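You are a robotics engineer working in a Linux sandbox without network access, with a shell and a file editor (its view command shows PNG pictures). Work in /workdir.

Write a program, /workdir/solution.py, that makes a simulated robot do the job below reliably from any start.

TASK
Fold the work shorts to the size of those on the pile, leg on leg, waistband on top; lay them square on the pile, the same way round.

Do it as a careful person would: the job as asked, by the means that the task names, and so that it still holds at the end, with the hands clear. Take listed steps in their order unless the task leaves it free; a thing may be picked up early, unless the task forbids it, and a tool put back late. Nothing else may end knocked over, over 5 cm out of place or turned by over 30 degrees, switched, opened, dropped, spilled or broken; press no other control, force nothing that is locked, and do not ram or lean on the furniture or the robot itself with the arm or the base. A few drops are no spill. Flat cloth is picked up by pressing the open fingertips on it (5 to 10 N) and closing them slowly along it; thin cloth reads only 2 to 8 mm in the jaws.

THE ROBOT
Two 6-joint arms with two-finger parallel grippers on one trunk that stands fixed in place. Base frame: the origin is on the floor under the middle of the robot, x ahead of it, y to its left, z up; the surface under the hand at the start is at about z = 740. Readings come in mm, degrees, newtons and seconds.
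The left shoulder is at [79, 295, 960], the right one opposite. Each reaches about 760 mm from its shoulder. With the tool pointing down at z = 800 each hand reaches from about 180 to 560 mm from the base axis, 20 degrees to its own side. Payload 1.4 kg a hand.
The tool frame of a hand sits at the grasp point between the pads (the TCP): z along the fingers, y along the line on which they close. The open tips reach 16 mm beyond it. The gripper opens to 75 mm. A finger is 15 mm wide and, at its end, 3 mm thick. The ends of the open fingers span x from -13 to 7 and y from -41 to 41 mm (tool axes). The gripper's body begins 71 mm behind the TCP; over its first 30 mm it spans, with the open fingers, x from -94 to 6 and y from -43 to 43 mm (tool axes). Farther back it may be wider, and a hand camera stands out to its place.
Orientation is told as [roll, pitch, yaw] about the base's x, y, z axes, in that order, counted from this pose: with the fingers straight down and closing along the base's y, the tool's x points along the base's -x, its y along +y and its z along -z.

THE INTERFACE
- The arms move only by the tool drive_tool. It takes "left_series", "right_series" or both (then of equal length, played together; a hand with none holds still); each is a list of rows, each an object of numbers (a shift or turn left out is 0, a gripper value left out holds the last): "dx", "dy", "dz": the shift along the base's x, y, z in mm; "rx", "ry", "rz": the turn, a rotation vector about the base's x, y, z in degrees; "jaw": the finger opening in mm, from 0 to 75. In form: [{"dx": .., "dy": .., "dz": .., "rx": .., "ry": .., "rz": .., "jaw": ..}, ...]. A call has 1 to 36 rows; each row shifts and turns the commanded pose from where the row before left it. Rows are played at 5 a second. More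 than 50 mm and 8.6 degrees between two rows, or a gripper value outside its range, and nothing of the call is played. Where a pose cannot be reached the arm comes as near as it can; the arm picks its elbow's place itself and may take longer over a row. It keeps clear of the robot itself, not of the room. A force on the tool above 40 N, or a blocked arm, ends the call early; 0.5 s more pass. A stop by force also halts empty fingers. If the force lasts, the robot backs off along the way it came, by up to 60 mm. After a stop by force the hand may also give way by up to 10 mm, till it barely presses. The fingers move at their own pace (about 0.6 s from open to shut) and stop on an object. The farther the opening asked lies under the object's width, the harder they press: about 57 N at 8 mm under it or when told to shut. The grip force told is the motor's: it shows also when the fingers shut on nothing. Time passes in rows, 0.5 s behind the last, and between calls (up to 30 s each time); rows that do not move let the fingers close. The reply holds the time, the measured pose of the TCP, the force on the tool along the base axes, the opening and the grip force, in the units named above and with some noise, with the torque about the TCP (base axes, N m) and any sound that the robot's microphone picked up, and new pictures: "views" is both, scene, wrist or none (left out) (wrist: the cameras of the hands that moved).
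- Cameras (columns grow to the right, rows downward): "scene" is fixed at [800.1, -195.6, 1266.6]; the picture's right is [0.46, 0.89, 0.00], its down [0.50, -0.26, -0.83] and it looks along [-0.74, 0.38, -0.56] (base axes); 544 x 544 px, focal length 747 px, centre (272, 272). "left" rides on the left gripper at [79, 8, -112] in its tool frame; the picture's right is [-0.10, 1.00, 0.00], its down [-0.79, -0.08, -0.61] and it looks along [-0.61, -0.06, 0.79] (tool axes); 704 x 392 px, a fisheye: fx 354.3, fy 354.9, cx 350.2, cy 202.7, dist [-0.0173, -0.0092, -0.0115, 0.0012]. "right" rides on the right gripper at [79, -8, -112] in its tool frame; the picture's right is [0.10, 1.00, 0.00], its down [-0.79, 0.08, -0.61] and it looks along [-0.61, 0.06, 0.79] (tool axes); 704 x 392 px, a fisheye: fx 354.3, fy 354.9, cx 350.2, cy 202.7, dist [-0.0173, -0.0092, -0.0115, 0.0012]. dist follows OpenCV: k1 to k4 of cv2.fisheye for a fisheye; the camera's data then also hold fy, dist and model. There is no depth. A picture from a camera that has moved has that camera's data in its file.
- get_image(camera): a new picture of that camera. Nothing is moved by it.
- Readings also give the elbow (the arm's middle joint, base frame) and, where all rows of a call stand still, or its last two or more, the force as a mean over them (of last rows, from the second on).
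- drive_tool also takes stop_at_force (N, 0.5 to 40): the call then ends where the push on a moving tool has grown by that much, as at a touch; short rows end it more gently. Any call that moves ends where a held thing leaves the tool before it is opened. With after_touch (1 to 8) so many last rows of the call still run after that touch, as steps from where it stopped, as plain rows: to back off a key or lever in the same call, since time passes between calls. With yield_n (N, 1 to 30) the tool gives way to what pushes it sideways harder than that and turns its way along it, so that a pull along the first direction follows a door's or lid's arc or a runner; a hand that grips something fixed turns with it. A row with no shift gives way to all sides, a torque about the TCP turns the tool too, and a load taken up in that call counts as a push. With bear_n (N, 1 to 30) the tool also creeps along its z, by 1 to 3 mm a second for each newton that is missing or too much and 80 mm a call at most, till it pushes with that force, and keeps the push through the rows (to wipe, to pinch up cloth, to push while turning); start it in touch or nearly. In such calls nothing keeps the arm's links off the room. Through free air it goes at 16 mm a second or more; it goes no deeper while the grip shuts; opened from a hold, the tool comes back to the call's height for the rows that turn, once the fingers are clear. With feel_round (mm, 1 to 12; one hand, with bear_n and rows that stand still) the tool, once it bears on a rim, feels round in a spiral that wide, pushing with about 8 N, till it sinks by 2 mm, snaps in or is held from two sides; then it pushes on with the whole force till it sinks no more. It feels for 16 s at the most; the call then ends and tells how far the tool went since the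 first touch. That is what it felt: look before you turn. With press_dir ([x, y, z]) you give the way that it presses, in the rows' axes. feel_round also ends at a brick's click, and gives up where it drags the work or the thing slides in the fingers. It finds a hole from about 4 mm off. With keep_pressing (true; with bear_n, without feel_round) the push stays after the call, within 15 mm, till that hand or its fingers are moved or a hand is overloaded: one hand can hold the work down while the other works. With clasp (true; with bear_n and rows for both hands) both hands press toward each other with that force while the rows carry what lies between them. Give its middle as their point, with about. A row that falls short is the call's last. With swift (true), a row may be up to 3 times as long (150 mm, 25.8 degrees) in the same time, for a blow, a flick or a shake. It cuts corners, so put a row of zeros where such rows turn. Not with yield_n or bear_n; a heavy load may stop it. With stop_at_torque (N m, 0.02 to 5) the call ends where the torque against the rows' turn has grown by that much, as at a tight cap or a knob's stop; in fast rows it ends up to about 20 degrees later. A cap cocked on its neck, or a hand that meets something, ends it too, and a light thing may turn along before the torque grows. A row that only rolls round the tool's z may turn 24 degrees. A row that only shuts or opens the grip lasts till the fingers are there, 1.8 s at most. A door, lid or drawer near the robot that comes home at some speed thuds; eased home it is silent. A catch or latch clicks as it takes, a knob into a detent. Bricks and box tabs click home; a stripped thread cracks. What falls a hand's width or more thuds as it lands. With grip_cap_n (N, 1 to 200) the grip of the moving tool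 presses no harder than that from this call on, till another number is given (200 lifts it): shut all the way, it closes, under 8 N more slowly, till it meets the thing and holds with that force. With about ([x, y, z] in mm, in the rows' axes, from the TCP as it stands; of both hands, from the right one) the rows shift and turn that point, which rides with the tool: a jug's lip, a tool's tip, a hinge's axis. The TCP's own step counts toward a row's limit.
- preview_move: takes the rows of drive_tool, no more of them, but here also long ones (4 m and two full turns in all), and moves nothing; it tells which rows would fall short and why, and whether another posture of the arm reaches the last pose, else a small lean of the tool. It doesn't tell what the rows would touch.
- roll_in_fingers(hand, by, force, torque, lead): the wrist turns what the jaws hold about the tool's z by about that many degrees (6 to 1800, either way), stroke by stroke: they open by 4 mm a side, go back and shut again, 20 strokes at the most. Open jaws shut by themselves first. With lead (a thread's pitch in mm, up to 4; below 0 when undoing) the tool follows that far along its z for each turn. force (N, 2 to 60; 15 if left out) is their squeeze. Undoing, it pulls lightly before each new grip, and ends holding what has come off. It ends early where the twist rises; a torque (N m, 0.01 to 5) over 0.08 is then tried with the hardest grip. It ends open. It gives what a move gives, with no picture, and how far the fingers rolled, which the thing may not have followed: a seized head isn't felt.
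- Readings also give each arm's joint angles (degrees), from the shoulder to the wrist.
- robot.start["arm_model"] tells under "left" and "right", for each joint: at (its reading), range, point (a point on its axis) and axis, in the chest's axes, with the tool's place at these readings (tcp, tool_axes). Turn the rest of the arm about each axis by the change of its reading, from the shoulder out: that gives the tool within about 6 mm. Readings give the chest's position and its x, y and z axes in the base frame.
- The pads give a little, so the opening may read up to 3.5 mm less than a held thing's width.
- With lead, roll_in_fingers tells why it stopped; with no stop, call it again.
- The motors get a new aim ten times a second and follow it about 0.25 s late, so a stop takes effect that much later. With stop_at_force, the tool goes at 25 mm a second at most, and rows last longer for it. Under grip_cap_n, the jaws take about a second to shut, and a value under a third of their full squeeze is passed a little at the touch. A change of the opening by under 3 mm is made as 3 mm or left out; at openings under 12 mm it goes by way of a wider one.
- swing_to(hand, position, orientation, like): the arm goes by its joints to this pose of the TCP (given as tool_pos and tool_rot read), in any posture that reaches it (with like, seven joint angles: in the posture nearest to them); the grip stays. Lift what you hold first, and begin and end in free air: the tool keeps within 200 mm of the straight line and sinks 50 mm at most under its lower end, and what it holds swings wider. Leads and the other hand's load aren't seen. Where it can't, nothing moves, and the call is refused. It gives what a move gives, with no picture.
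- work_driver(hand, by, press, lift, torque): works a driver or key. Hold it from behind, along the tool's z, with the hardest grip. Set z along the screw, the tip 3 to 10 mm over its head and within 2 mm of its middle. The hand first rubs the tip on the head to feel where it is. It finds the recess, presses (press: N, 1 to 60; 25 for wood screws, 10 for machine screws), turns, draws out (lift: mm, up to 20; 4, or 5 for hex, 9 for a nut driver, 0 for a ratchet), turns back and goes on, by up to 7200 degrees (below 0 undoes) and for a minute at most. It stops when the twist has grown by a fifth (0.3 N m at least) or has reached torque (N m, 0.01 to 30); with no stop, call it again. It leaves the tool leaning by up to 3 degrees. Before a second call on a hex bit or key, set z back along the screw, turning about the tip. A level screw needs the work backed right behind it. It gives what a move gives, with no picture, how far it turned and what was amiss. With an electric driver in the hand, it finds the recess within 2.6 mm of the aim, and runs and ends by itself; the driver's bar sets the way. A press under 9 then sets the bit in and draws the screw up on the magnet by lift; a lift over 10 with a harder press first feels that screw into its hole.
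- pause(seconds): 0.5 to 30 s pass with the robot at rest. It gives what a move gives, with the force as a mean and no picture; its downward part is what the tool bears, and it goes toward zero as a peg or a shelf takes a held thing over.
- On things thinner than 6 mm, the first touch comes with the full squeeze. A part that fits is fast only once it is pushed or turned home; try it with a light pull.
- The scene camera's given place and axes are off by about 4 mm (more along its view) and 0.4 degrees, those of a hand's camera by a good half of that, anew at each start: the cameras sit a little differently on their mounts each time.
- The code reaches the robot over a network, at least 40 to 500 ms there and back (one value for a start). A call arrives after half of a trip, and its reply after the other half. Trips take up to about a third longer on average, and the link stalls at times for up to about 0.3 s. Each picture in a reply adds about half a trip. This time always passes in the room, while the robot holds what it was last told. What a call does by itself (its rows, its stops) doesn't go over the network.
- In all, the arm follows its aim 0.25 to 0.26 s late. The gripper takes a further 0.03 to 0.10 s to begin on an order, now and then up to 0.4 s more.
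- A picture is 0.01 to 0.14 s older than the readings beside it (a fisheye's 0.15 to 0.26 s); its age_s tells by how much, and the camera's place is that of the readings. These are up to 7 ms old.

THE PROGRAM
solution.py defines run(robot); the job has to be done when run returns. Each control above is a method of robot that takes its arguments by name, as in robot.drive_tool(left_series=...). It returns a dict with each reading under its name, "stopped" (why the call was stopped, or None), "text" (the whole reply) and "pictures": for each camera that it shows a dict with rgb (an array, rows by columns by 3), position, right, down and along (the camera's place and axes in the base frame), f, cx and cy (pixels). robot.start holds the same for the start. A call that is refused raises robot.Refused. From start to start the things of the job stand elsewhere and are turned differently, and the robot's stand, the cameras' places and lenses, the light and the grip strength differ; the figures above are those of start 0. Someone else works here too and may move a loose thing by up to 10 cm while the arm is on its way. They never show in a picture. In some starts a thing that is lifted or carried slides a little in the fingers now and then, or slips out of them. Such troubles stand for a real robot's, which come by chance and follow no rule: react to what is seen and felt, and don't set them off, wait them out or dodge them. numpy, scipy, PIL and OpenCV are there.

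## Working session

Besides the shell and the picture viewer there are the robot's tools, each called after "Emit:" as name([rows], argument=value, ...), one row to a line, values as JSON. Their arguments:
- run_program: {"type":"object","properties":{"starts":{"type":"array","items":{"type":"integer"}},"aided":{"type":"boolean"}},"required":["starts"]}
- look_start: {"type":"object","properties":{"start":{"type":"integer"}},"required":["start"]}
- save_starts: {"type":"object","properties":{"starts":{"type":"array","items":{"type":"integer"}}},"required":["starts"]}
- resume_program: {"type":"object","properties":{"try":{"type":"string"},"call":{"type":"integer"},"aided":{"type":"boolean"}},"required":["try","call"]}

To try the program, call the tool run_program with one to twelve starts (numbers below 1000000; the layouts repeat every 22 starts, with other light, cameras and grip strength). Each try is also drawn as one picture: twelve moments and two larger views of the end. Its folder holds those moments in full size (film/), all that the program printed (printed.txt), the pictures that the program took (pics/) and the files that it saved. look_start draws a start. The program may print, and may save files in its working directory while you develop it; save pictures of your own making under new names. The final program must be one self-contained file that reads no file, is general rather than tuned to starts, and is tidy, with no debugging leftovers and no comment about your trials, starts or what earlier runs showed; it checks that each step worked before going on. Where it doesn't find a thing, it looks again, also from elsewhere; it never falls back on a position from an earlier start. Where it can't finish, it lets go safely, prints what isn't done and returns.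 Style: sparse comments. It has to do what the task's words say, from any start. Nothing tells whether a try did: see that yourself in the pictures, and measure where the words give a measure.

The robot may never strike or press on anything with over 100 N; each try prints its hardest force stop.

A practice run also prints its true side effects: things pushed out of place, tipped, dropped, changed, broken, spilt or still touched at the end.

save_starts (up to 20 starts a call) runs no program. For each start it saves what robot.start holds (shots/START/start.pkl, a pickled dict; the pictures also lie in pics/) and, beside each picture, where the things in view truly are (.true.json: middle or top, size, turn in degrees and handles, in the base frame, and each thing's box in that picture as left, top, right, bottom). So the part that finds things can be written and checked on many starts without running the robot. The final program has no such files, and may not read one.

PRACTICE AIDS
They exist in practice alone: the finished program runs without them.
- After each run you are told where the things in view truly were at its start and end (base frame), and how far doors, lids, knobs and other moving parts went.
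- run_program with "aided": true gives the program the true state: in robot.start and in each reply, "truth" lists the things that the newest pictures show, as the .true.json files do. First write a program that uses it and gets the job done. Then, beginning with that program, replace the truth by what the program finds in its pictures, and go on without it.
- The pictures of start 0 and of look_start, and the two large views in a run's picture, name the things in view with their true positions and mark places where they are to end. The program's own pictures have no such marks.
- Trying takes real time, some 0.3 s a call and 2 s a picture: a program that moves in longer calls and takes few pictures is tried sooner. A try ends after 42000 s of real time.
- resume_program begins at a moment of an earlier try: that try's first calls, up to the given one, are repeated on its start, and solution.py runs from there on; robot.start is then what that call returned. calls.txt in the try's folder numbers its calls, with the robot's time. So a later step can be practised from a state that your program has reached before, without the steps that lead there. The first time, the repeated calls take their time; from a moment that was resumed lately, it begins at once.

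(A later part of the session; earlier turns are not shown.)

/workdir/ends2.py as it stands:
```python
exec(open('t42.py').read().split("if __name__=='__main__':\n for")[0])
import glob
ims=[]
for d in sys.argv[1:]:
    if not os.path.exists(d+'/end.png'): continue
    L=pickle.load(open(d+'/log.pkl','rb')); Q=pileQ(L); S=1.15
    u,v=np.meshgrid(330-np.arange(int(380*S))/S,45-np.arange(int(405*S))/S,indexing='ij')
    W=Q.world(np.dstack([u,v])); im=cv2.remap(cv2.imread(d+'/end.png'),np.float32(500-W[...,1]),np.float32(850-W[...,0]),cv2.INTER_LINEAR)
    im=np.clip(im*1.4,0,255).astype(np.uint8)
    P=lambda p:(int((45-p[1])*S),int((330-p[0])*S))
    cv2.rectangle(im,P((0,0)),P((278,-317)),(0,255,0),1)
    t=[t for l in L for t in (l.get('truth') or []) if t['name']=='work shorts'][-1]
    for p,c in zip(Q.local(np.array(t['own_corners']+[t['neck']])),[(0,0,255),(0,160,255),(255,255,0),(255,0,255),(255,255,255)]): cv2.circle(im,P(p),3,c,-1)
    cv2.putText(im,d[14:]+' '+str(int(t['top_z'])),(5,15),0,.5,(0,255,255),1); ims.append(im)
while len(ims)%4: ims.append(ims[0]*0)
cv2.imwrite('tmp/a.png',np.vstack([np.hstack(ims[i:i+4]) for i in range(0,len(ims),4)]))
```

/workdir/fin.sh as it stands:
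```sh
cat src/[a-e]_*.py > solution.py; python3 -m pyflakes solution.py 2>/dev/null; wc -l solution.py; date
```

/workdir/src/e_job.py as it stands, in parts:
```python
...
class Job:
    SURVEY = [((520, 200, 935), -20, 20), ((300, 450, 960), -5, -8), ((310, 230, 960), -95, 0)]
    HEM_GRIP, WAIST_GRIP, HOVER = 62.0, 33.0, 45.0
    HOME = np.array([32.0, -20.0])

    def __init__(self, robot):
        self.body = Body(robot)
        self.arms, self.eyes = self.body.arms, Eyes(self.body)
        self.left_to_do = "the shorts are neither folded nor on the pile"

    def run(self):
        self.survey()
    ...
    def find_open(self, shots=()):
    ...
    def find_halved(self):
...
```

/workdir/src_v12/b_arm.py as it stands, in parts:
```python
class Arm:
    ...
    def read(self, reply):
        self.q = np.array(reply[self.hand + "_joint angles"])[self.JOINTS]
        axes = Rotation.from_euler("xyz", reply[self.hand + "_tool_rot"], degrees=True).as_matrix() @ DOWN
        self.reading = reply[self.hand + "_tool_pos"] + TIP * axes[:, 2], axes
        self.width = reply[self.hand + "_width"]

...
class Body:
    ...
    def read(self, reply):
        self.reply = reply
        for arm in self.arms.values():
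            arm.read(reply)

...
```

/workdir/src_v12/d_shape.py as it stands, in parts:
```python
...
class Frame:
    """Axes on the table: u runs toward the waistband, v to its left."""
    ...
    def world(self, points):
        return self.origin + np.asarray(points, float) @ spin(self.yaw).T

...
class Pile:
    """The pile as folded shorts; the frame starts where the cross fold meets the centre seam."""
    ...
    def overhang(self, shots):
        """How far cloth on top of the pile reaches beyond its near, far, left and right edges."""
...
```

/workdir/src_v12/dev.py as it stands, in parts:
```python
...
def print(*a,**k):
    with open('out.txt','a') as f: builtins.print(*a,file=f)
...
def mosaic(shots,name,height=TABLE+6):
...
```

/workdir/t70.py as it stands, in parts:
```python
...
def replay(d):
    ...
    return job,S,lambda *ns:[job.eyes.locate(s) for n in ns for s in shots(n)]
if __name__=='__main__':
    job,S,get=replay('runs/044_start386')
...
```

View /workdir/tmp/a.png

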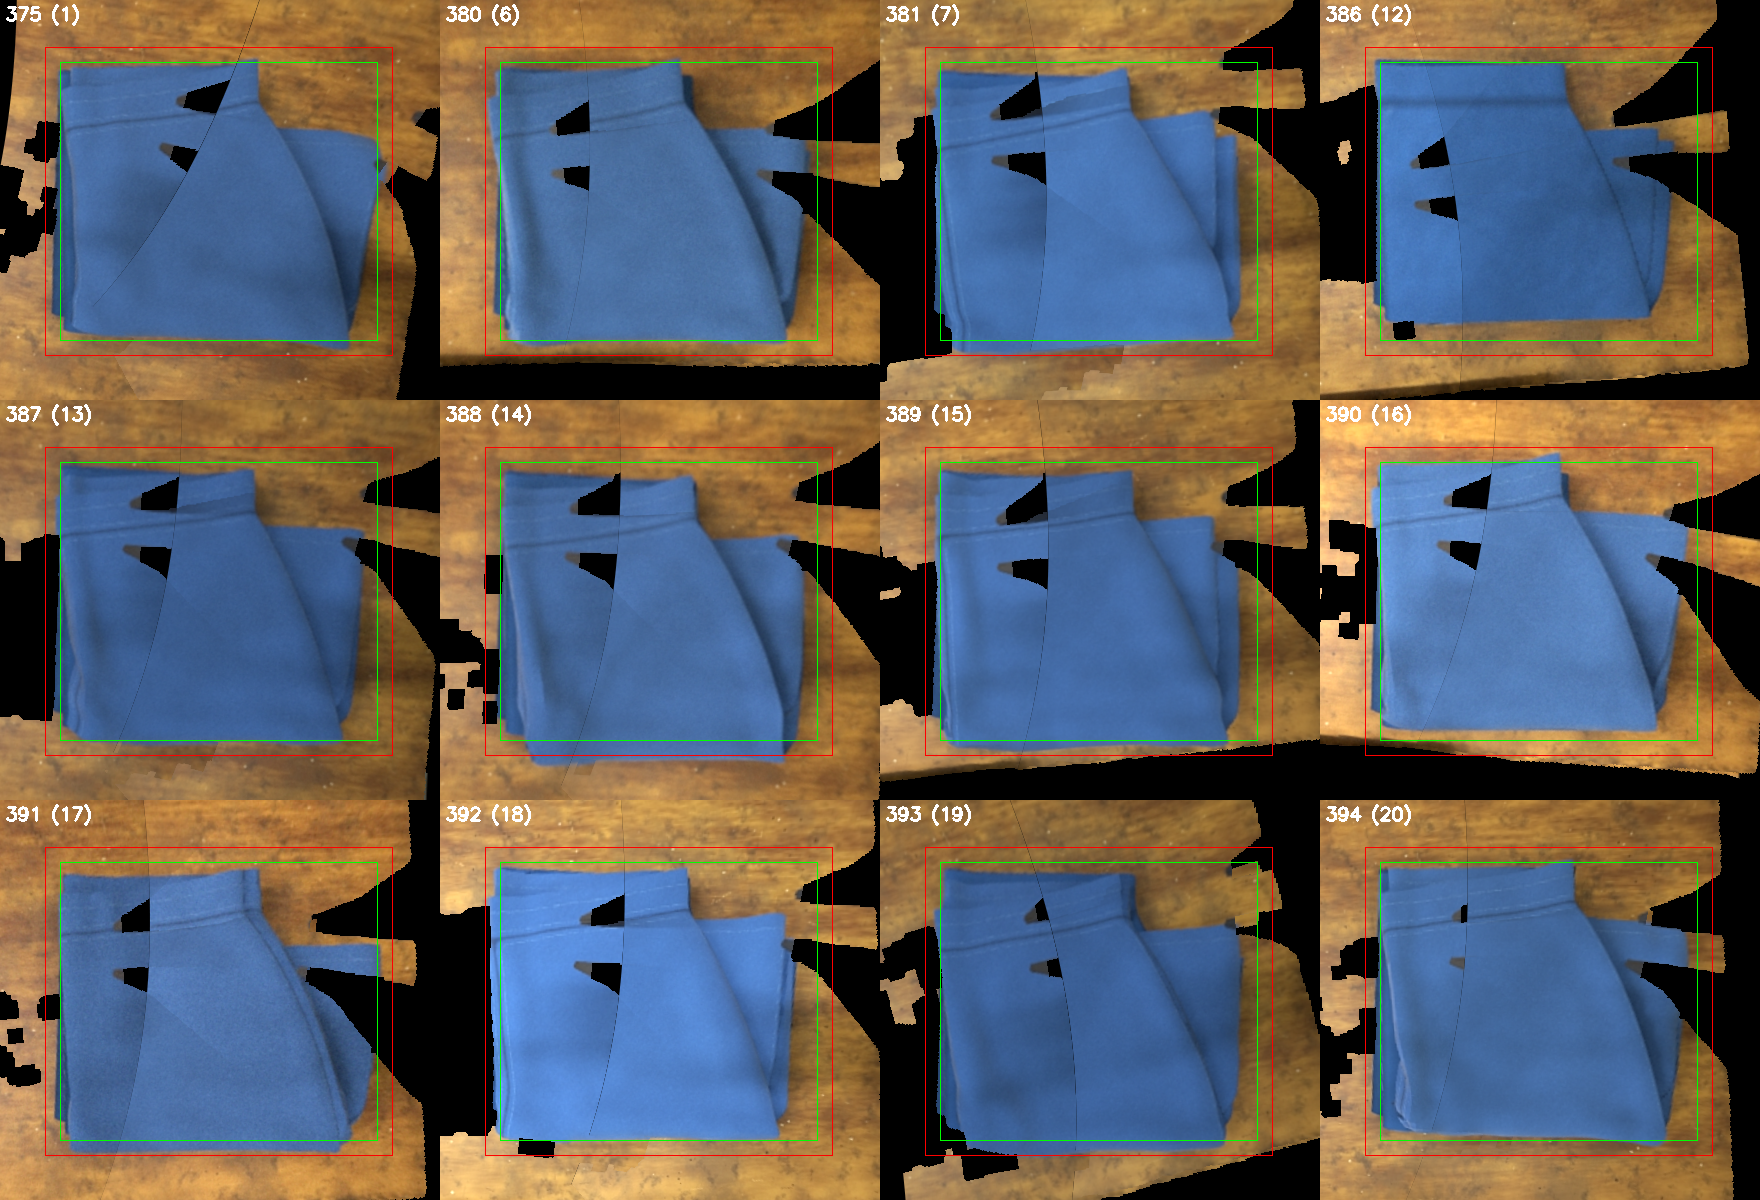

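```bash
cd /workdir && for d in runs/043_*; do echo $d $(grep REL $d/out.txt | tail -1 | cut -c1-200); grep -E "^(OUT|HALF|PILE)" $d/out.txt | cut -c1-170; done; python3 ends2.py runs/043_*; ls runs/044_start388/pics | grep png | tr '\n' ' '
```

```text
runs/043_start352 REL [[214, -304], [193, -312], [272, -192], [267, -187], [267, 1]] 800.0 C [[-1, -282], [214, -304], [267, 1], [12, -5]] [331.0, -448.0, 764.0] -99.0
HALF [161.1 147.6] 21.1 1.0 [  3.  479.6] ([[-1, -303], [10, -319], [483, -186], [474, -182], [471, 3]], 762.0)
PILE [ 331.1 -442.3] -10.4 L 275 h 762 0 0.97 ([331.0, -448.0, 764.0], -9.0)
OUT [ 4.2 -0.9  1.8 -7.1] [ 323. -264.] 18.0 [57. 69.] [29. 35.] [-0.  0.] [  32.  -257.5]
runs/043_start353 REL [[170, -329], [161, -311], [266, -193], [279, -195], [276, -18]] 816.0 C [[20, -14], [0, -289], [170, -329], [275, -13]] [464.0, -594.0, 764.0] -81.0
HALF [169.4 138.6] 22.0 1.0 [  0.7 476.1] ([[5, -314], [7, -306], [475, -182], [478, -186], [469, -5]], 763.0)
PILE [ 459.  -584.1] 7.6 L 273 h 760 0 1.0 ([464.0, -594.0, 764.0], 9.0)
OUT [14.8  4.1  2.6  7. ] [ 439. -338.] 30.0 [105. 146.] [72. 57.] [-0.  0.] [  32. -260.]
runs/043_start354 REL [[199, -317], [177, -321], [271, -178], [264, -194], [260, -7]] 808.0 C [[10, -14], [5, -284], [199, -317], [259, 2]] [338.0, -514.0, 764.0] -86.0
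HALF [165.5 150.5] 20.7 1.0 [  3.1 479.4] ([[2, -312], [8, -310], [483, -174], [468, -185], [465, -7]], 769.0)
PILE [ 337.3 -506.4] 2.8 L 275 h 758 0 0.97 ([338.0, -514.0, 764.0], 4.0)
OUT [ 6.3 -5.2  2.7 -0.4] [ 285. -337.] 10.0 [58. 69.] [29. 35.] [-0.  0.] [  32.  -256.7]
runs/043_start355 REL [[235, -291], [200, -302], [264, -185], [261, -183], [254, 0]] 801.0 C [[4, -275], [235, -291], [254, 0], [9, -8]] [446.0, -542.0, 764.0] -95.0
HALF [163.  156.4] 19.2 1.0 [  2.6 476.7] ([[1, -310], [4, -316], [479, -184], [467, -185], [466, -3]], 765.0)
PILE [ 444.9 -538.3] -6.7 L 275 h 761 0 1.0 ([446.0, -542.0, 764.0], -5.0)
OUT [  3.9  -7.3   2.9 -14.3] [ 430. -359.] 46.0 [57. 70.] [29. 35.] [-0.  0.] [  32.  -259.4]
runs/043_start356 REL [[204, -326], [191, -311], [262, -188], [271, -201], [264, -14]] 807.0 C [[15, -12], [8, -284], [204, -326], [264, -7]] [411.0, -527.0, 764.0] -80.0
HALF [173.4 150.6] 20.7 0.99 [  5.3 477.7] ([[2, -312], [30, -318], [473, -185], [476, -189], [469, -10]], 775.0)
PILE [ 408.9 -523.3] 8.7 L 276 h 763 0 1.0 ([412.0, -527.0, 764.0], 10.0)
OUT [ 4.  -4.2  0.1  7.7] [ 348. -347.] 16.0 [66. 82.] [33. 41.] [0. 0.] [  32.  -262.7]
runs/043_start357 REL [[211, -298], [196, -300], [271, -191], [275, -191], [277, -7]] 810.0 C [[23, -1], [2, -270], [211, -298], [277, -7]] [372.0, -532.0, 764.0] -76.0
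HALF [167.  149.6] 20.5 1.0 [  3.1 476.1] ([[7, -319], [3, -313], [478, -186], [473, -184], [464, 0]], 770.0)
PILE [ 371.7 -523.2] 12.9 L 274 h 762 0 1.0 ([372.0, -531.0, 764.0], 14.0)
OUT [  2.2   1.5   0.9 -16.6] [ 295. -351.] 4.0 [67. 81.] [34. 40.] [-0.  0.] [  32.  -255.7]
runs/043_start360 REL [[208, -314], [184, -325], [272, -190], [271, -186], [265, -7]] 810.0 C [[19, -15], [-2, -283], [208, -314], [265, -7]] [372.0, -511.0, 764.0] -86.0
HALF [167.5 153. ] 19.3 1.0 [  2.9 481. ] ([[4, -311], [11, -315], [485, -181], [475, -182], [470, -1]], 769.0)
PILE [ 367.  -509.3] 2.1 L 276 h 765 0 1.0 ([372.0, -511.0, 764.0], 4.0)
OUT [ 5.2 -1.8 -0.2  1.3] [ 319. -337.] 16.0 [57. 69.] [29. 35.] [-0.  0.] [  32. -259.]
runs/043_start361 REL [[208, -320], [201, -303], [269, -185], [281, -179], [268, 3]] 813.0 C [[15, -287], [208, -320], [268, 3], [21, -22]] [437.0, -602.0, 764.0] -93.0
HALF [159.6 139.9] 21.6 0.97 [  2.9 473.2] ([[0, -313], [7, -310], [465, -190], [474, -181], [466, -1]], 772.0)
PILE [ 439.7 -593.8] -4.3 L 274 h 760 0 1.0 ([437.0, -601.0, 764.0], -3.0)
OUT [-0.1  4.   2.1  1.9] [ 478. -335.] 48.0 [111. 161.] [83. 59.] [-0.  0.] [  32.  -259.5]
runs/043_start362 REL [[203, -317], [188, -302], [264, -185], [259, -187], [261, -3]] 812.0 C [[-6, -260], [203, -317], [263, 0], [16, -8]] [422.0, -550.0, 764.0] -102.0
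HALF [167.9 147.4] 20.8 1.0 [  3.9 479.7] ([[4, -320], [3, -312], [480, -188], [469, -189], [467, -9]], 771.0)
PILE [ 422.6 -545.5] -13.8 L 275 h 761 0 1.0 ([422.0, -550.0, 764.0], -12.0)
OUT [ 5.8 -7.5  2.8 -4.1] [ 437. -357.] 54.0 [63. 84.] [47. 29.] [-0.  0.] [  32.  -260.3]
runs/043_start363 REL [[207, -313], [187, -291], [268, -191], [283, -181], [275, -7]] 812.0 C [[19, -14], [13, -282], [207, -313], [275, -7]] [457.0, -582.0, 764.0] -79.0
HALF [167.  137.1] 21.5 1.0 [  4.1 476.5] ([[7, -306], [8, -305], [478, -181], [477, -178], [466, 5]], 776.0)
PILE [ 455.6 -576.3] 9.6 L 275 h 761 0 1.0 ([457.0, -582.0, 764.0], 11.0)
OUT [3.3 4.8 1.6 1.3] [ 416. -353.] 26.0 [ 92. 119.] [57. 50.] [-0.  0.] [  32. -257.]
runs/043_start364 REL [[184, -311], [151, -323], [279, -186], [290, -150], [269, 4]] 817.0 C [[-11, -275], [184, -311], [270, 9], [43, -8]] [360.0, -455.0, 764.0] -94.0
HALF [171.2 155.8] 19.6 1.0 [  4.2 477. ] ([[-2, -310], [-1, -301], [473, -188], [474, -178], [467, 5]], 774.0)
PILE [ 368.8 -447.2] -4.3 L 274 h 759 0 0.97 ([361.0, -455.0, 764.0], -4.0)
HALF [159.2 145.9] 21.1 0.91 [ 14.4 466. ] ([[6, -306], [29, -309], [461, -191], [468, -176], [451, 3]], 780.0)
PILE [ 368.8 -447.3] -4.3 L 275 h 759 0 0.97 ([361.0, -455.0, 764.0], -4.0)
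OUT [15.7 13.8  7.1 -2.6] [ 344. -275.] 16.0 [57. 70.] [28. 35.] [-0.  0.] [  36.3 -255.9]
runs/043_start373 REL [[231, -285], [194, -313], [267, -199], [263, -173], [262, -16]] 804.0 C [[11, -9], [-2, -289], [231, -285], [263, -11]] [396.0, -558.0, 764.0] -82.0
HALF [158.8 125.2] 22.7 0.95 [  1.7 482.3] ([[-13, -280], [10, -306], [484, -188], [465, -182], [469, -4]], 764.0)
PILE [ 398.3 -553.6] 6.4 L 276 h 764 0 1.0 ([396.0, -558.0, 764.0], 8.0)
OUT [13.6 -5.5  1.1  2.3] [ 340. -384.] 22.0 [57. 70.] [28. 35.] [-0.  0.] [  32.  -261.6]
000_left.png 000_right.png 000_scene.png 001_left.png 001_right.png 002_left.png 002_right.png 002_scene.png 003_left.png 003_right.png 007_right.png 007_scene.png 021_left.png 021_right.png 021_scene.png 022_left.png 022_right.png 022_scene.png 025_right.png 025_scene.png 053_left.png 053_right.png 053_scene.png 054_left.png 054_right.png 054_scene.png 055_right.png 055_scene.png 056_right.png 056_scene.png 058_left.png 058_right.png 058_scene.png 073_left.png 073_right.png 073_scene.png 074_left.png 074_right.png 074_scene.png 075_right.png 075_scene.png 076_right.png 076_scene.png 078_left.png 078_right.png 078_scene.png 086_left.png 086_right.png 095_left.png 098_left.png 100_left.png 102_left.png 108_right.png 108_scene.png 109_right.png 109_scene.png 
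```

View /workdir/tmp/a.png

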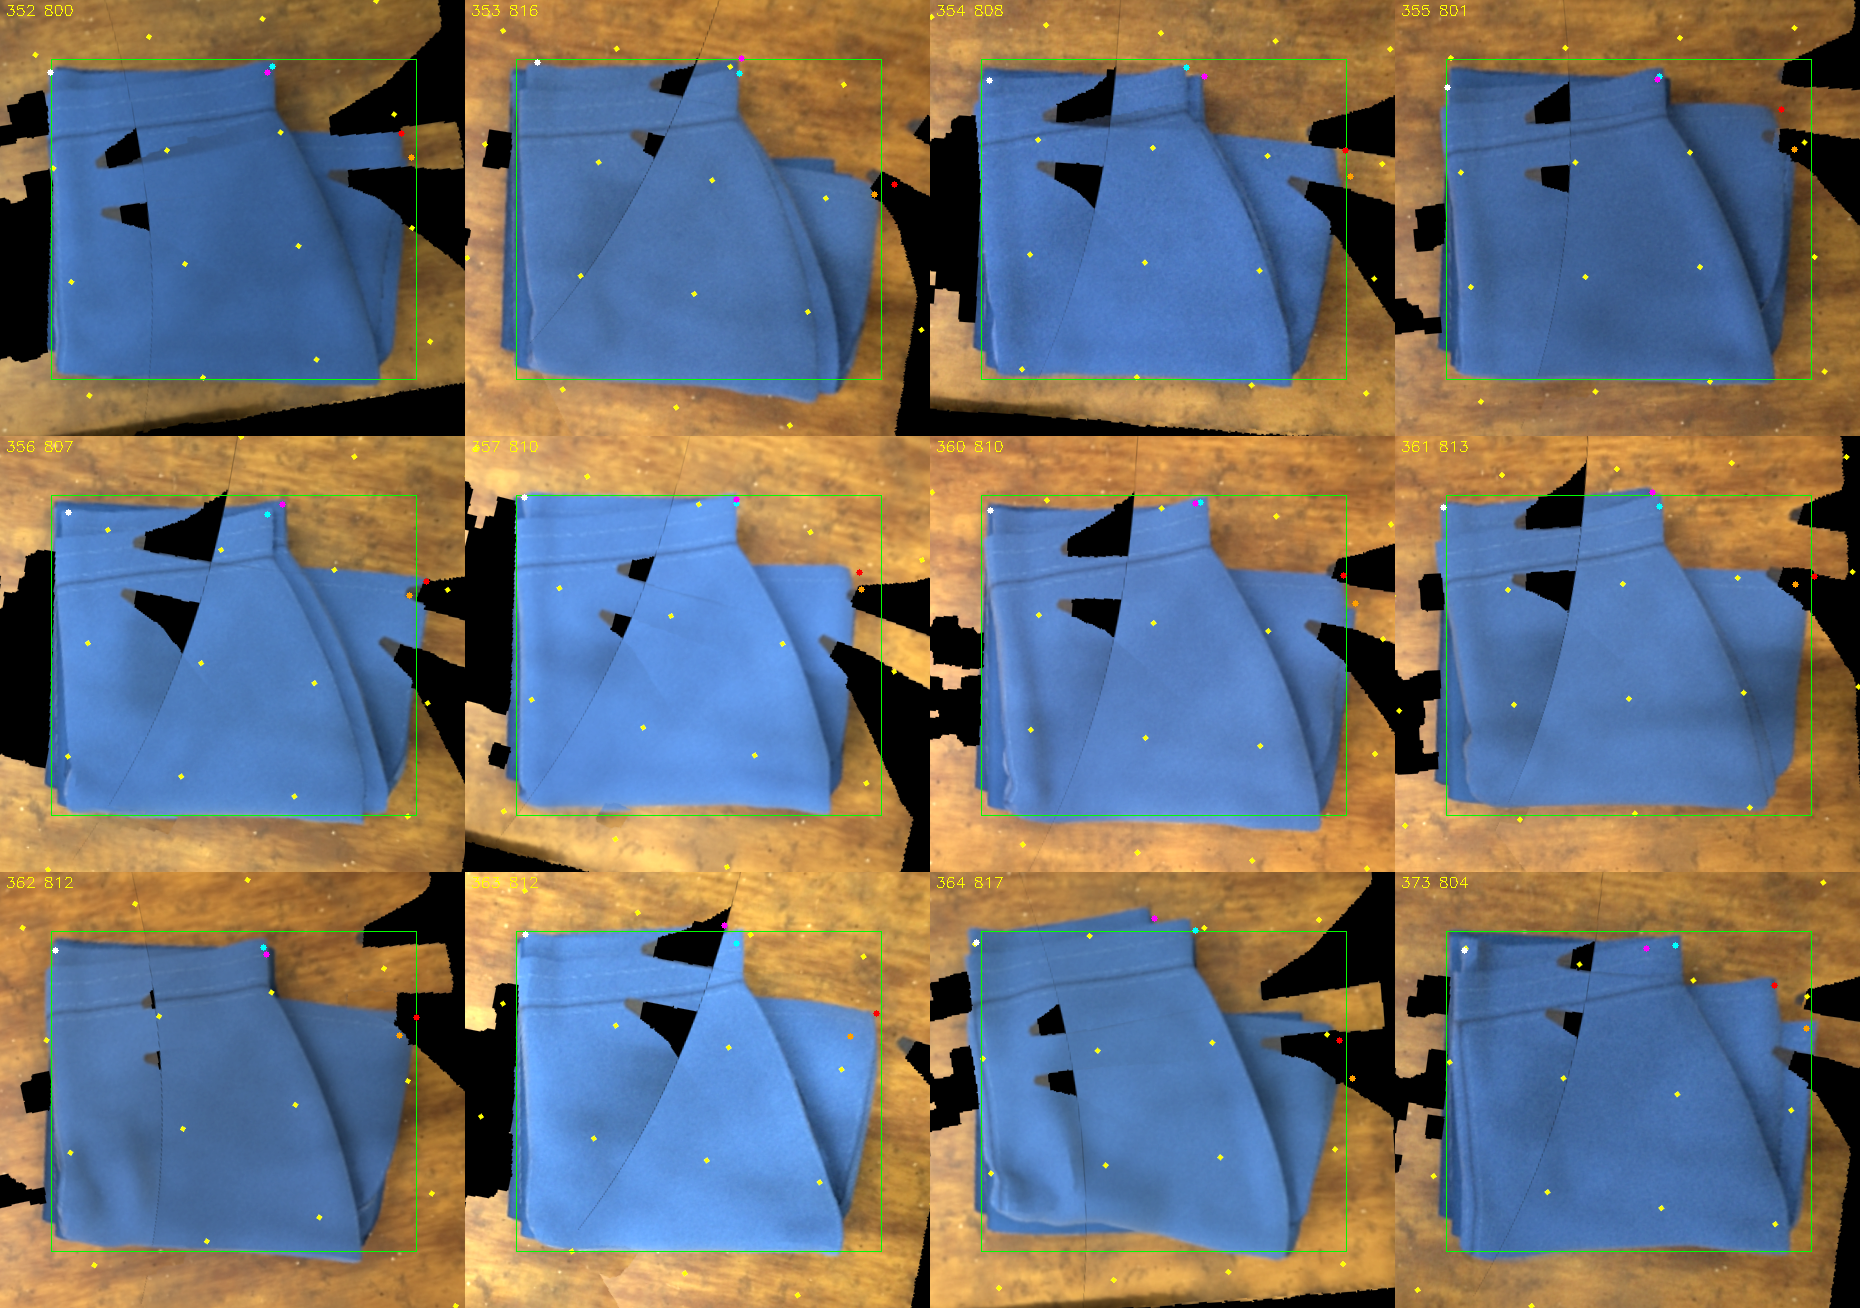

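```bash
cd /workdir && cat > t71.py <<'EOF'
exec(open('t70.py').read().split("if __name__")[0])
job,S,get=replay('runs/044_start388')
print([a.offsets for a in job.arms.values()])
job.shorts=None; job.find_open(S); shorts=job.shorts
ims=[]
for ns in ((53,54),(73,74)):
    H=get(*ns); mosaic(H,'tmp/a.png'); ims.append(cv2.imread('tmp/a.png')[100:,100:750])
    job.half=Frame(Frame([245,110],26).world([-62,60]),21); job.look_over=lambda *a:H; job.find_halved()
    print(job.half.origin,job.half.yaw,job.ends)
for ns in ((55,56),(75,76)):
    P=Pile(shorts,[s for s in get(*ns) if s.arm],np.array([426.,-531])); print(P.centre,P.frame.yaw,P.length,P.height)
print(P.overhang([s for s in get(108,109) if s.arm]))
ims.append(cv2.resize(cv2.imread('runs/044_start388/pics/109_scene.png'),(650,650)))
cv2.imwrite('tmp/a.png',np.hstack(ims))
EOF
python3 t71.py
```

```text
[array([ 0.4, -0.1,  0.4, -2.2,  1.1,  1. ]), array([-0.1, -0. , -0.9,  1.4, -1.4, -0.5])]
[167.9 156.6] 19.215962189904896 [  3.1 477.5]
[170.7 151.7] 19.53538648823798 [  3.7 475.8]
[ 420.9 -529. ] 0.29601920177742613 275.5417262053657 763.5114297526688
[ 420.9 -529.3] 0.4992890013801059 275.4505839832288 762.2308213524302
[ 23.7  -7.3   0.5 -11.3]
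```

View /workdir/tmp/a.png

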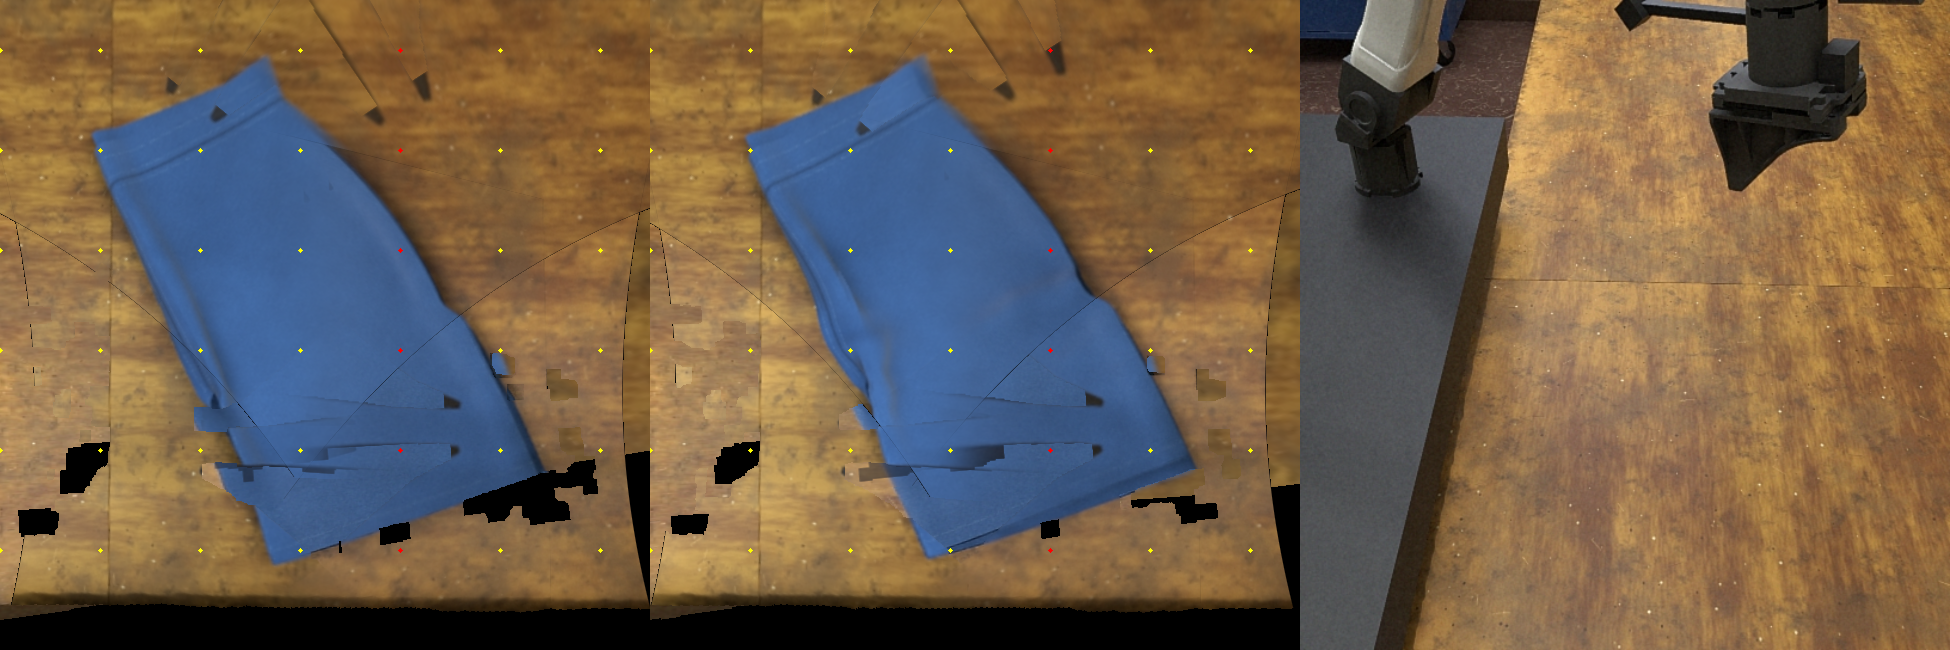

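View /workdir/runs/044_start388/film.png

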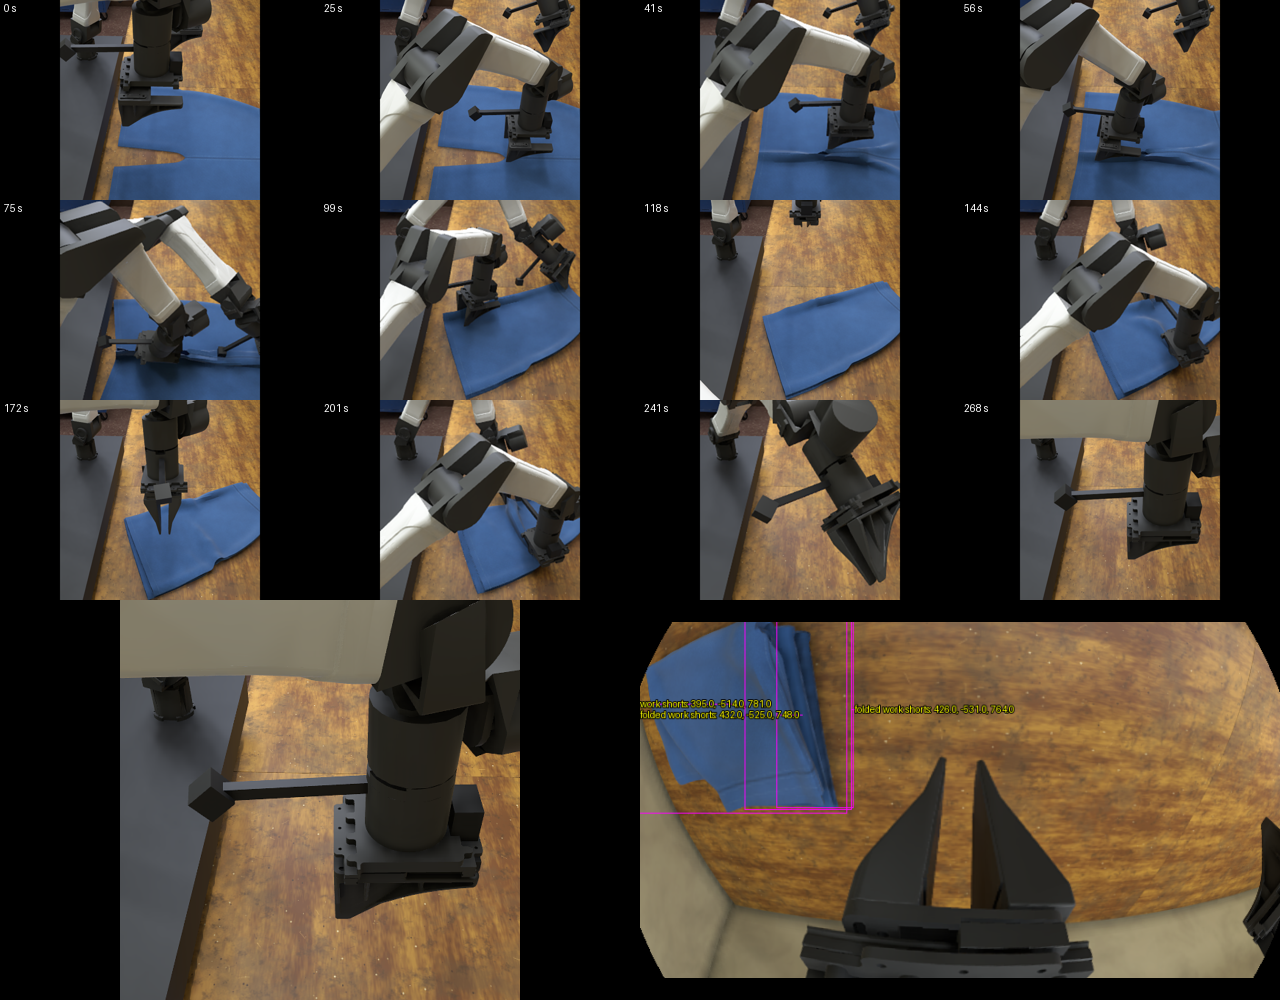

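```bash
cd /workdir && sed -i 's/HOME = np.array(\[32.0, -20.0\])/HOME = np.array([35.0, -20.0])/' src/e_job.py && N=1 SK=4 timeout 500 python3 dry.py 396 405 406 407 408; sh fin.sh; grep -n "HOME" solution.py; diff solution.py solution_044.py
```

```text
START 396 [190.  81.] (331, -448, -99) [ 326. -259.] 16.0 [57. 70.] [28. 35.] [-0.  0.]
START 405 [240. -65.] (437, -601, -93) [ 477. -309.] 48.0 [105. 185.] [109.  46.] [-0.  0.]
START 406 [193. -22.] (422, -550, -102) [ 435. -362.] 54.0 [57. 70.] [28. 35.] [0. 0.]
START 407 [191. -70.] (457, -582, -79) [ 433. -346.] 28.0 [104. 128.] [52. 64.] [-0.  0.]
START 408 [189.  75.] (361, -455, -94) [ 338. -271.] 16.0 [57. 70.] [28. 35.] [0. 0.]
1209 solution.py
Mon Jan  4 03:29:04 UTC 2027
845:    HOME = np.array([35.0, -20.0])
1150:        home = self.HOME + [0.4 * gathered, half.local(grips["right"][0])[1]]
845c845
<     HOME = np.array([35.0, -20.0])
---
>     HOME = np.array([32.0, -20.0])
939,940c939
<                 u = np.r_[u[np.abs(v + 110) < 50], [0, shorts.length] * 8]
<                 self.ends = np.array([np.median(u[np.abs(u - end) < 80]) for end in (0, shorts.length)])
---
>                 self.ends = np.percentile(u[np.abs(v + 110) < 50], [20, 80])
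```

Emit:
run_program(starts=[396,398,399,400,401,404,405,406,407,408,417,430])

```text
start 396: the program ran to its end; ended at 232 s after 77 calls; force stops 0; side effects: none; picture: runs/045_start396/film.png
truly, at the start (base frame, mm): work shorts middle [428.0, 80.0, 743.0], its own corners (two of the hem, then the upper outer ends) [[190.0, 397.0, 747.0], [190.0, -237.0, 746.0], [670.0, -118.0, 747.0], [669.0, 275.0, 751.0]], the middle of its top edge [670.0, 80.0, 742.0], 100% lying open; folded work shorts middle [331.0, -448.0, 764.0], turned -99.0 degrees; folded work shorts middle [338.0, -442.0, 748.0], turned -102.0 degrees
truly, at the end (base frame, mm): work shorts middle [319.0, -428.0, 782.0], its own corners (two of the hem, then the upper outer ends) [[390.0, -613.0, 782.0], [370.0, -604.0, 772.0], [456.0, -498.0, 792.0], [454.0, -497.0, 777.0]], the middle of its top edge [473.0, -315.0, 778.0], 30% lying open; folded work shorts middle [331.0, -448.0, 764.0], turned -99.0 degrees; folded work shorts middle [337.0, -443.0, 748.0], turned -102.0 degrees
Once more: the shorts have been moved.
The shorts are folded and lie on the pile.

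start 398: the program ran to its end; ended at 213 s after 73 calls; force stops 0; side effects: none; picture: runs/045_start398/film.png
truly, at the start (base frame, mm): work shorts middle [428.0, -20.0, 743.0], its own corners (two of the hem, then the upper outer ends) [[190.0, 297.0, 747.0], [190.0, -337.0, 746.0], [670.0, -218.0, 747.0], [669.0, 175.0, 751.0]], the middle of its top edge [670.0, -20.0, 742.0], 100% lying open; folded work shorts middle [338.0, -514.0, 764.0], turned -86.0 degrees; folded work shorts middle [343.0, -507.0, 748.0], turned -88.0 degrees
truly, at the end (base frame, mm): work shorts middle [322.0, -500.0, 782.0], its own corners (two of the hem, then the upper outer ends) [[421.0, -652.0, 785.0], [408.0, -658.0, 772.0], [476.0, -530.0, 796.0], [479.0, -532.0, 773.0]], the middle of its top edge [455.0, -355.0, 776.0], 31% lying open; folded work shorts middle [337.0, -514.0, 764.0], turned -86.0 degrees; folded work shorts middle [343.0, -508.0, 748.0], turned -88.0 degrees
The shorts are folded and lie on the pile.

start 399: the program ran to its end; ended at 205 s after 70 calls; force stops 0; side effects: none; picture: runs/045_start399/film.png
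truly, at the start (base frame, mm): work shorts middle [428.0, -20.0, 743.0], its own corners (two of the hem, then the upper outer ends) [[190.0, 297.0, 747.0], [190.0, -337.0, 746.0], [670.0, -218.0, 747.0], [669.0, 175.0, 751.0]], the middle of its top edge [670.0, -20.0, 742.0], 100% lying open; folded work shorts middle [446.0, -542.0, 764.0], turned -95.0 degrees; folded work shorts middle [452.0, -537.0, 748.0], turned -98.0 degrees
truly, at the end (base frame, mm): work shorts middle [436.0, -519.0, 781.0], its own corners (two of the hem, then the upper outer ends) [[502.0, -687.0, 759.0], [488.0, -692.0, 773.0], [576.0, -568.0, 800.0], [579.0, -582.0, 774.0]], the middle of its top edge [589.0, -401.0, 775.0], 31% lying open; folded work shorts middle [446.0, -542.0, 764.0], turned -95.0 degrees; folded work shorts middle [452.0, -537.0, 748.0], turned -98.0 degrees
The shorts are folded and lie on the pile.

start 400: the program ran to its end; ended at 231 s after 71 calls; force stops 0; side effects: none; picture: runs/045_start400/film.png
truly, at the start (base frame, mm): work shorts middle [428.0, -20.0, 743.0], its own corners (two of the hem, then the upper outer ends) [[190.0, 297.0, 747.0], [190.0, -337.0, 746.0], [670.0, -218.0, 747.0], [669.0, 175.0, 751.0]], the middle of its top edge [670.0, -20.0, 742.0], 100% lying open; folded work shorts middle [412.0, -527.0, 764.0], turned -80.0 degrees; folded work shorts middle [416.0, -520.0, 748.0], turned -82.0 degrees
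truly, at the end (base frame, mm): work shorts middle [402.0, -513.0, 781.0], its own corners (two of the hem, then the upper outer ends) [[517.0, -665.0, 760.0], [497.0, -681.0, 769.0], [554.0, -530.0, 792.0], [555.0, -528.0, 777.0]], the middle of its top edge [508.0, -353.0, 782.0], 31% lying open; folded work shorts middle [411.0, -527.0, 764.0], turned -80.0 degrees; folded work shorts middle [416.0, -520.0, 748.0], turned -82.0 degrees
The shorts are folded and lie on the pile.

start 401: the program ran to its end; ended at 232 s after 73 calls; force stops 0; side effects: none; picture: runs/045_start401/film.png
truly, at the start (base frame, mm): work shorts middle [428.0, -20.0, 743.0], its own corners (two of the hem, then the upper outer ends) [[190.0, 297.0, 747.0], [190.0, -337.0, 746.0], [670.0, -218.0, 747.0], [669.0, 175.0, 751.0]], the middle of its top edge [670.0, -20.0, 742.0], 100% lying open; folded work shorts middle [372.0, -531.0, 764.0], turned -76.0 degrees; folded work shorts middle [376.0, -524.0, 748.0], turned -78.0 degrees
truly, at the end (base frame, mm): work shorts middle [359.0, -512.0, 781.0], its own corners (two of the hem, then the upper outer ends) [[493.0, -646.0, 766.0], [460.0, -680.0, 766.0], [513.0, -525.0, 793.0], [509.0, -512.0, 775.0]], the middle of its top edge [462.0, -350.0, 791.0], 32% lying open; folded work shorts middle [372.0, -532.0, 764.0], turned -76.0 degrees; folded work shorts middle [376.0, -524.0, 748.0], turned -78.0 degrees
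The shorts are folded and lie on the pile.

start 404: the program ran to its end; ended at 221 s after 70 calls; force stops 0; side effects: none; picture: runs/045_start404/film.png
truly, at the start (base frame, mm): work shorts middle [428.0, -20.0, 743.0], its own corners (two of the hem, then the upper outer ends) [[190.0, 297.0, 747.0], [190.0, -337.0, 746.0], [670.0, -218.0, 747.0], [669.0, 175.0, 751.0]], the middle of its top edge [670.0, -20.0, 742.0], 100% lying open; folded work shorts middle [372.0, -511.0, 764.0], turned -86.0 degrees; folded work shorts middle [378.0, -504.0, 748.0], turned -89.0 degrees
truly, at the end (base frame, mm): work shorts middle [358.0, -491.0, 781.0], its own corners (two of the hem, then the upper outer ends) [[459.0, -658.0, 775.0], [436.0, -675.0, 772.0], [502.0, -531.0, 792.0], [502.0, -526.0, 776.0]], the middle of its top edge [485.0, -348.0, 789.0], 31% lying open; folded work shorts middle [372.0, -511.0, 764.0], turned -86.0 degrees; folded work shorts middle [378.0, -505.0, 748.0], turned -89.0 degrees
The shorts are folded and lie on the pile.

start 405: the program ran to its end; ended at 250 s after 89 calls; force stops 0; side effects: none; picture: runs/045_start405/film.png
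truly, at the start (base frame, mm): work shorts middle [478.0, -70.0, 743.0], its own corners (two of the hem, then the upper outer ends) [[240.0, 247.0, 747.0], [240.0, -387.0, 746.0], [720.0, -268.0, 747.0], [719.0, 125.0, 751.0]], the middle of its top edge [720.0, -70.0, 742.0], 100% lying open
truly, at the end (base frame, mm): work shorts middle [426.0, -579.0, 781.0], its own corners (two of the hem, then the upper outer ends) [[495.0, -758.0, 784.0], [489.0, -754.0, 773.0], [573.0, -633.0, 795.0], [578.0, -626.0, 775.0]], the middle of its top edge [578.0, -444.0, 785.0], 31% lying open
The shorts are folded and lie on the pile.

start 406: the program ran to its end; ended at 242 s after 72 calls; force stops 0; side effects: none; picture: runs/045_start406/film.png
truly, at the start (base frame, mm): work shorts middle [428.0, -20.0, 743.0], its own corners (two of the hem, then the upper outer ends) [[190.0, 297.0, 747.0], [190.0, -337.0, 746.0], [670.0, -218.0, 747.0], [669.0, 175.0, 751.0]], the middle of its top edge [670.0, -20.0, 742.0], 100% lying open; folded work shorts middle [422.0, -550.0, 764.0], turned -102.0 degrees; folded work shorts middle [429.0, -545.0, 748.0], turned -105.0 degrees
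truly, at the end (base frame, mm): work shorts middle [415.0, -520.0, 782.0], its own corners (two of the hem, then the upper outer ends) [[463.0, -714.0, 771.0], [455.0, -691.0, 773.0], [544.0, -598.0, 792.0], [543.0, -601.0, 777.0]], the middle of its top edge [579.0, -422.0, 777.0], 30% lying open; folded work shorts middle [422.0, -550.0, 764.0], turned -102.0 degrees; folded work shorts middle [429.0, -545.0, 748.0], turned -105.0 degrees
The shorts are folded and lie on the pile.

start 407: the program ran to its end; ended at 279 s after 90 calls; force stops 0; side effects: none; picture: runs/045_start407/film.png
truly, at the start (base frame, mm): work shorts middle [428.0, -70.0, 743.0], its own corners (two of the hem, then the upper outer ends) [[190.0, 247.0, 747.0], [190.0, -387.0, 746.0], [670.0, -268.0, 747.0], [669.0, 125.0, 751.0]], the middle of its top edge [670.0, -70.0, 742.0], 100% lying open; folded work shorts middle [457.0, -582.0, 764.0], turned -79.0 degrees; folded work shorts middle [462.0, -575.0, 748.0], turned -82.0 degrees
truly, at the end (base frame, mm): work shorts middle [439.0, -570.0, 782.0], its own corners (two of the hem, then the upper outer ends) [[562.0, -710.0, 776.0], [527.0, -731.0, 769.0], [597.0, -590.0, 801.0], [592.0, -574.0, 775.0]], the middle of its top edge [556.0, -412.0, 795.0], 32% lying open
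The shorts are folded and lie on the pile.

start 408: the program ran to its end; ended at 229 s after 73 calls; force stops 0; side effects: none; picture: runs/045_start408/film.png
truly, at the start (base frame, mm): work shorts middle [428.0, 80.0, 743.0], its own corners (two of the hem, then the upper outer ends) [[190.0, 397.0, 747.0], [190.0, -237.0, 746.0], [670.0, -118.0, 747.0], [669.0, 275.0, 751.0]], the middle of its top edge [670.0, 80.0, 742.0], 100% lying open; folded work shorts middle [361.0, -455.0, 764.0], turned -94.0 degrees; folded work shorts middle [367.0, -449.0, 748.0], turned -96.0 degrees
truly, at the end (base frame, mm): work shorts middle [354.0, -429.0, 781.0], its own corners (two of the hem, then the upper outer ends) [[429.0, -602.0, 778.0], [389.0, -616.0, 773.0], [499.0, -489.0, 793.0], [508.0, -460.0, 776.0]], the middle of its top edge [502.0, -304.0, 800.0], 32% lying open; folded work shorts middle [360.0, -455.0, 764.0], turned -94.0 degrees; folded work shorts middle [367.0, -449.0, 748.0], turned -96.0 degrees
The shorts are folded and lie on the pile.

start 417: the program ran to its end; ended at 216 s after 73 calls; force stops 0; side effects: none; picture: runs/045_start417/film.png
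truly, at the start (base frame, mm): work shorts middle [428.0, -20.0, 743.0], its own corners (two of the hem, then the upper outer ends) [[190.0, 297.0, 747.0], [190.0, -337.0, 746.0], [670.0, -218.0, 747.0], [669.0, 175.0, 751.0]], the middle of its top edge [670.0, -20.0, 742.0], 100% lying open
truly, at the end (base frame, mm): work shorts middle [385.0, -535.0, 782.0], its own corners (two of the hem, then the upper outer ends) [[495.0, -700.0, 767.0], [478.0, -692.0, 772.0], [533.0, -568.0, 793.0], [531.0, -565.0, 775.0]], the middle of its top edge [510.0, -390.0, 778.0], 30% lying open; folded work shorts middle [396.0, -558.0, 764.0], turned -82.0 degrees; folded work shorts middle [401.0, -551.0, 748.0], turned -85.0 degrees
The shorts are folded and lie on the pile.

start 430: the program ran to its end; ended at 212 s after 70 calls; force stops 0; side effects: none; picture: runs/045_start430/film.png
truly, at the start (base frame, mm): work shorts middle [428.0, 80.0, 743.0], its own corners (two of the hem, then the upper outer ends) [[190.0, 397.0, 747.0], [190.0, -237.0, 746.0], [670.0, -118.0, 747.0], [669.0, 275.0, 751.0]], the middle of its top edge [670.0, 80.0, 742.0], 100% lying open; folded work shorts middle [361.0, -455.0, 764.0], turned -94.0 degrees; folded work shorts middle [367.0, -449.0, 748.0], turned -96.0 degrees
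truly, at the end (base frame, mm): work shorts middle [350.0, -442.0, 781.0], its own corners (two of the hem, then the upper outer ends) [[408.0, -627.0, 761.0], [379.0, -617.0, 764.0], [497.0, -486.0, 792.0], [502.0, -500.0, 775.0]], the middle of its top edge [504.0, -314.0, 775.0], 32% lying open; folded work shorts middle [361.0, -455.0, 764.0], turned -94.0 degrees; folded work shorts middle [367.0, -449.0, 748.0], turned -96.0 degrees
The shorts are folded and lie on the pile.
```

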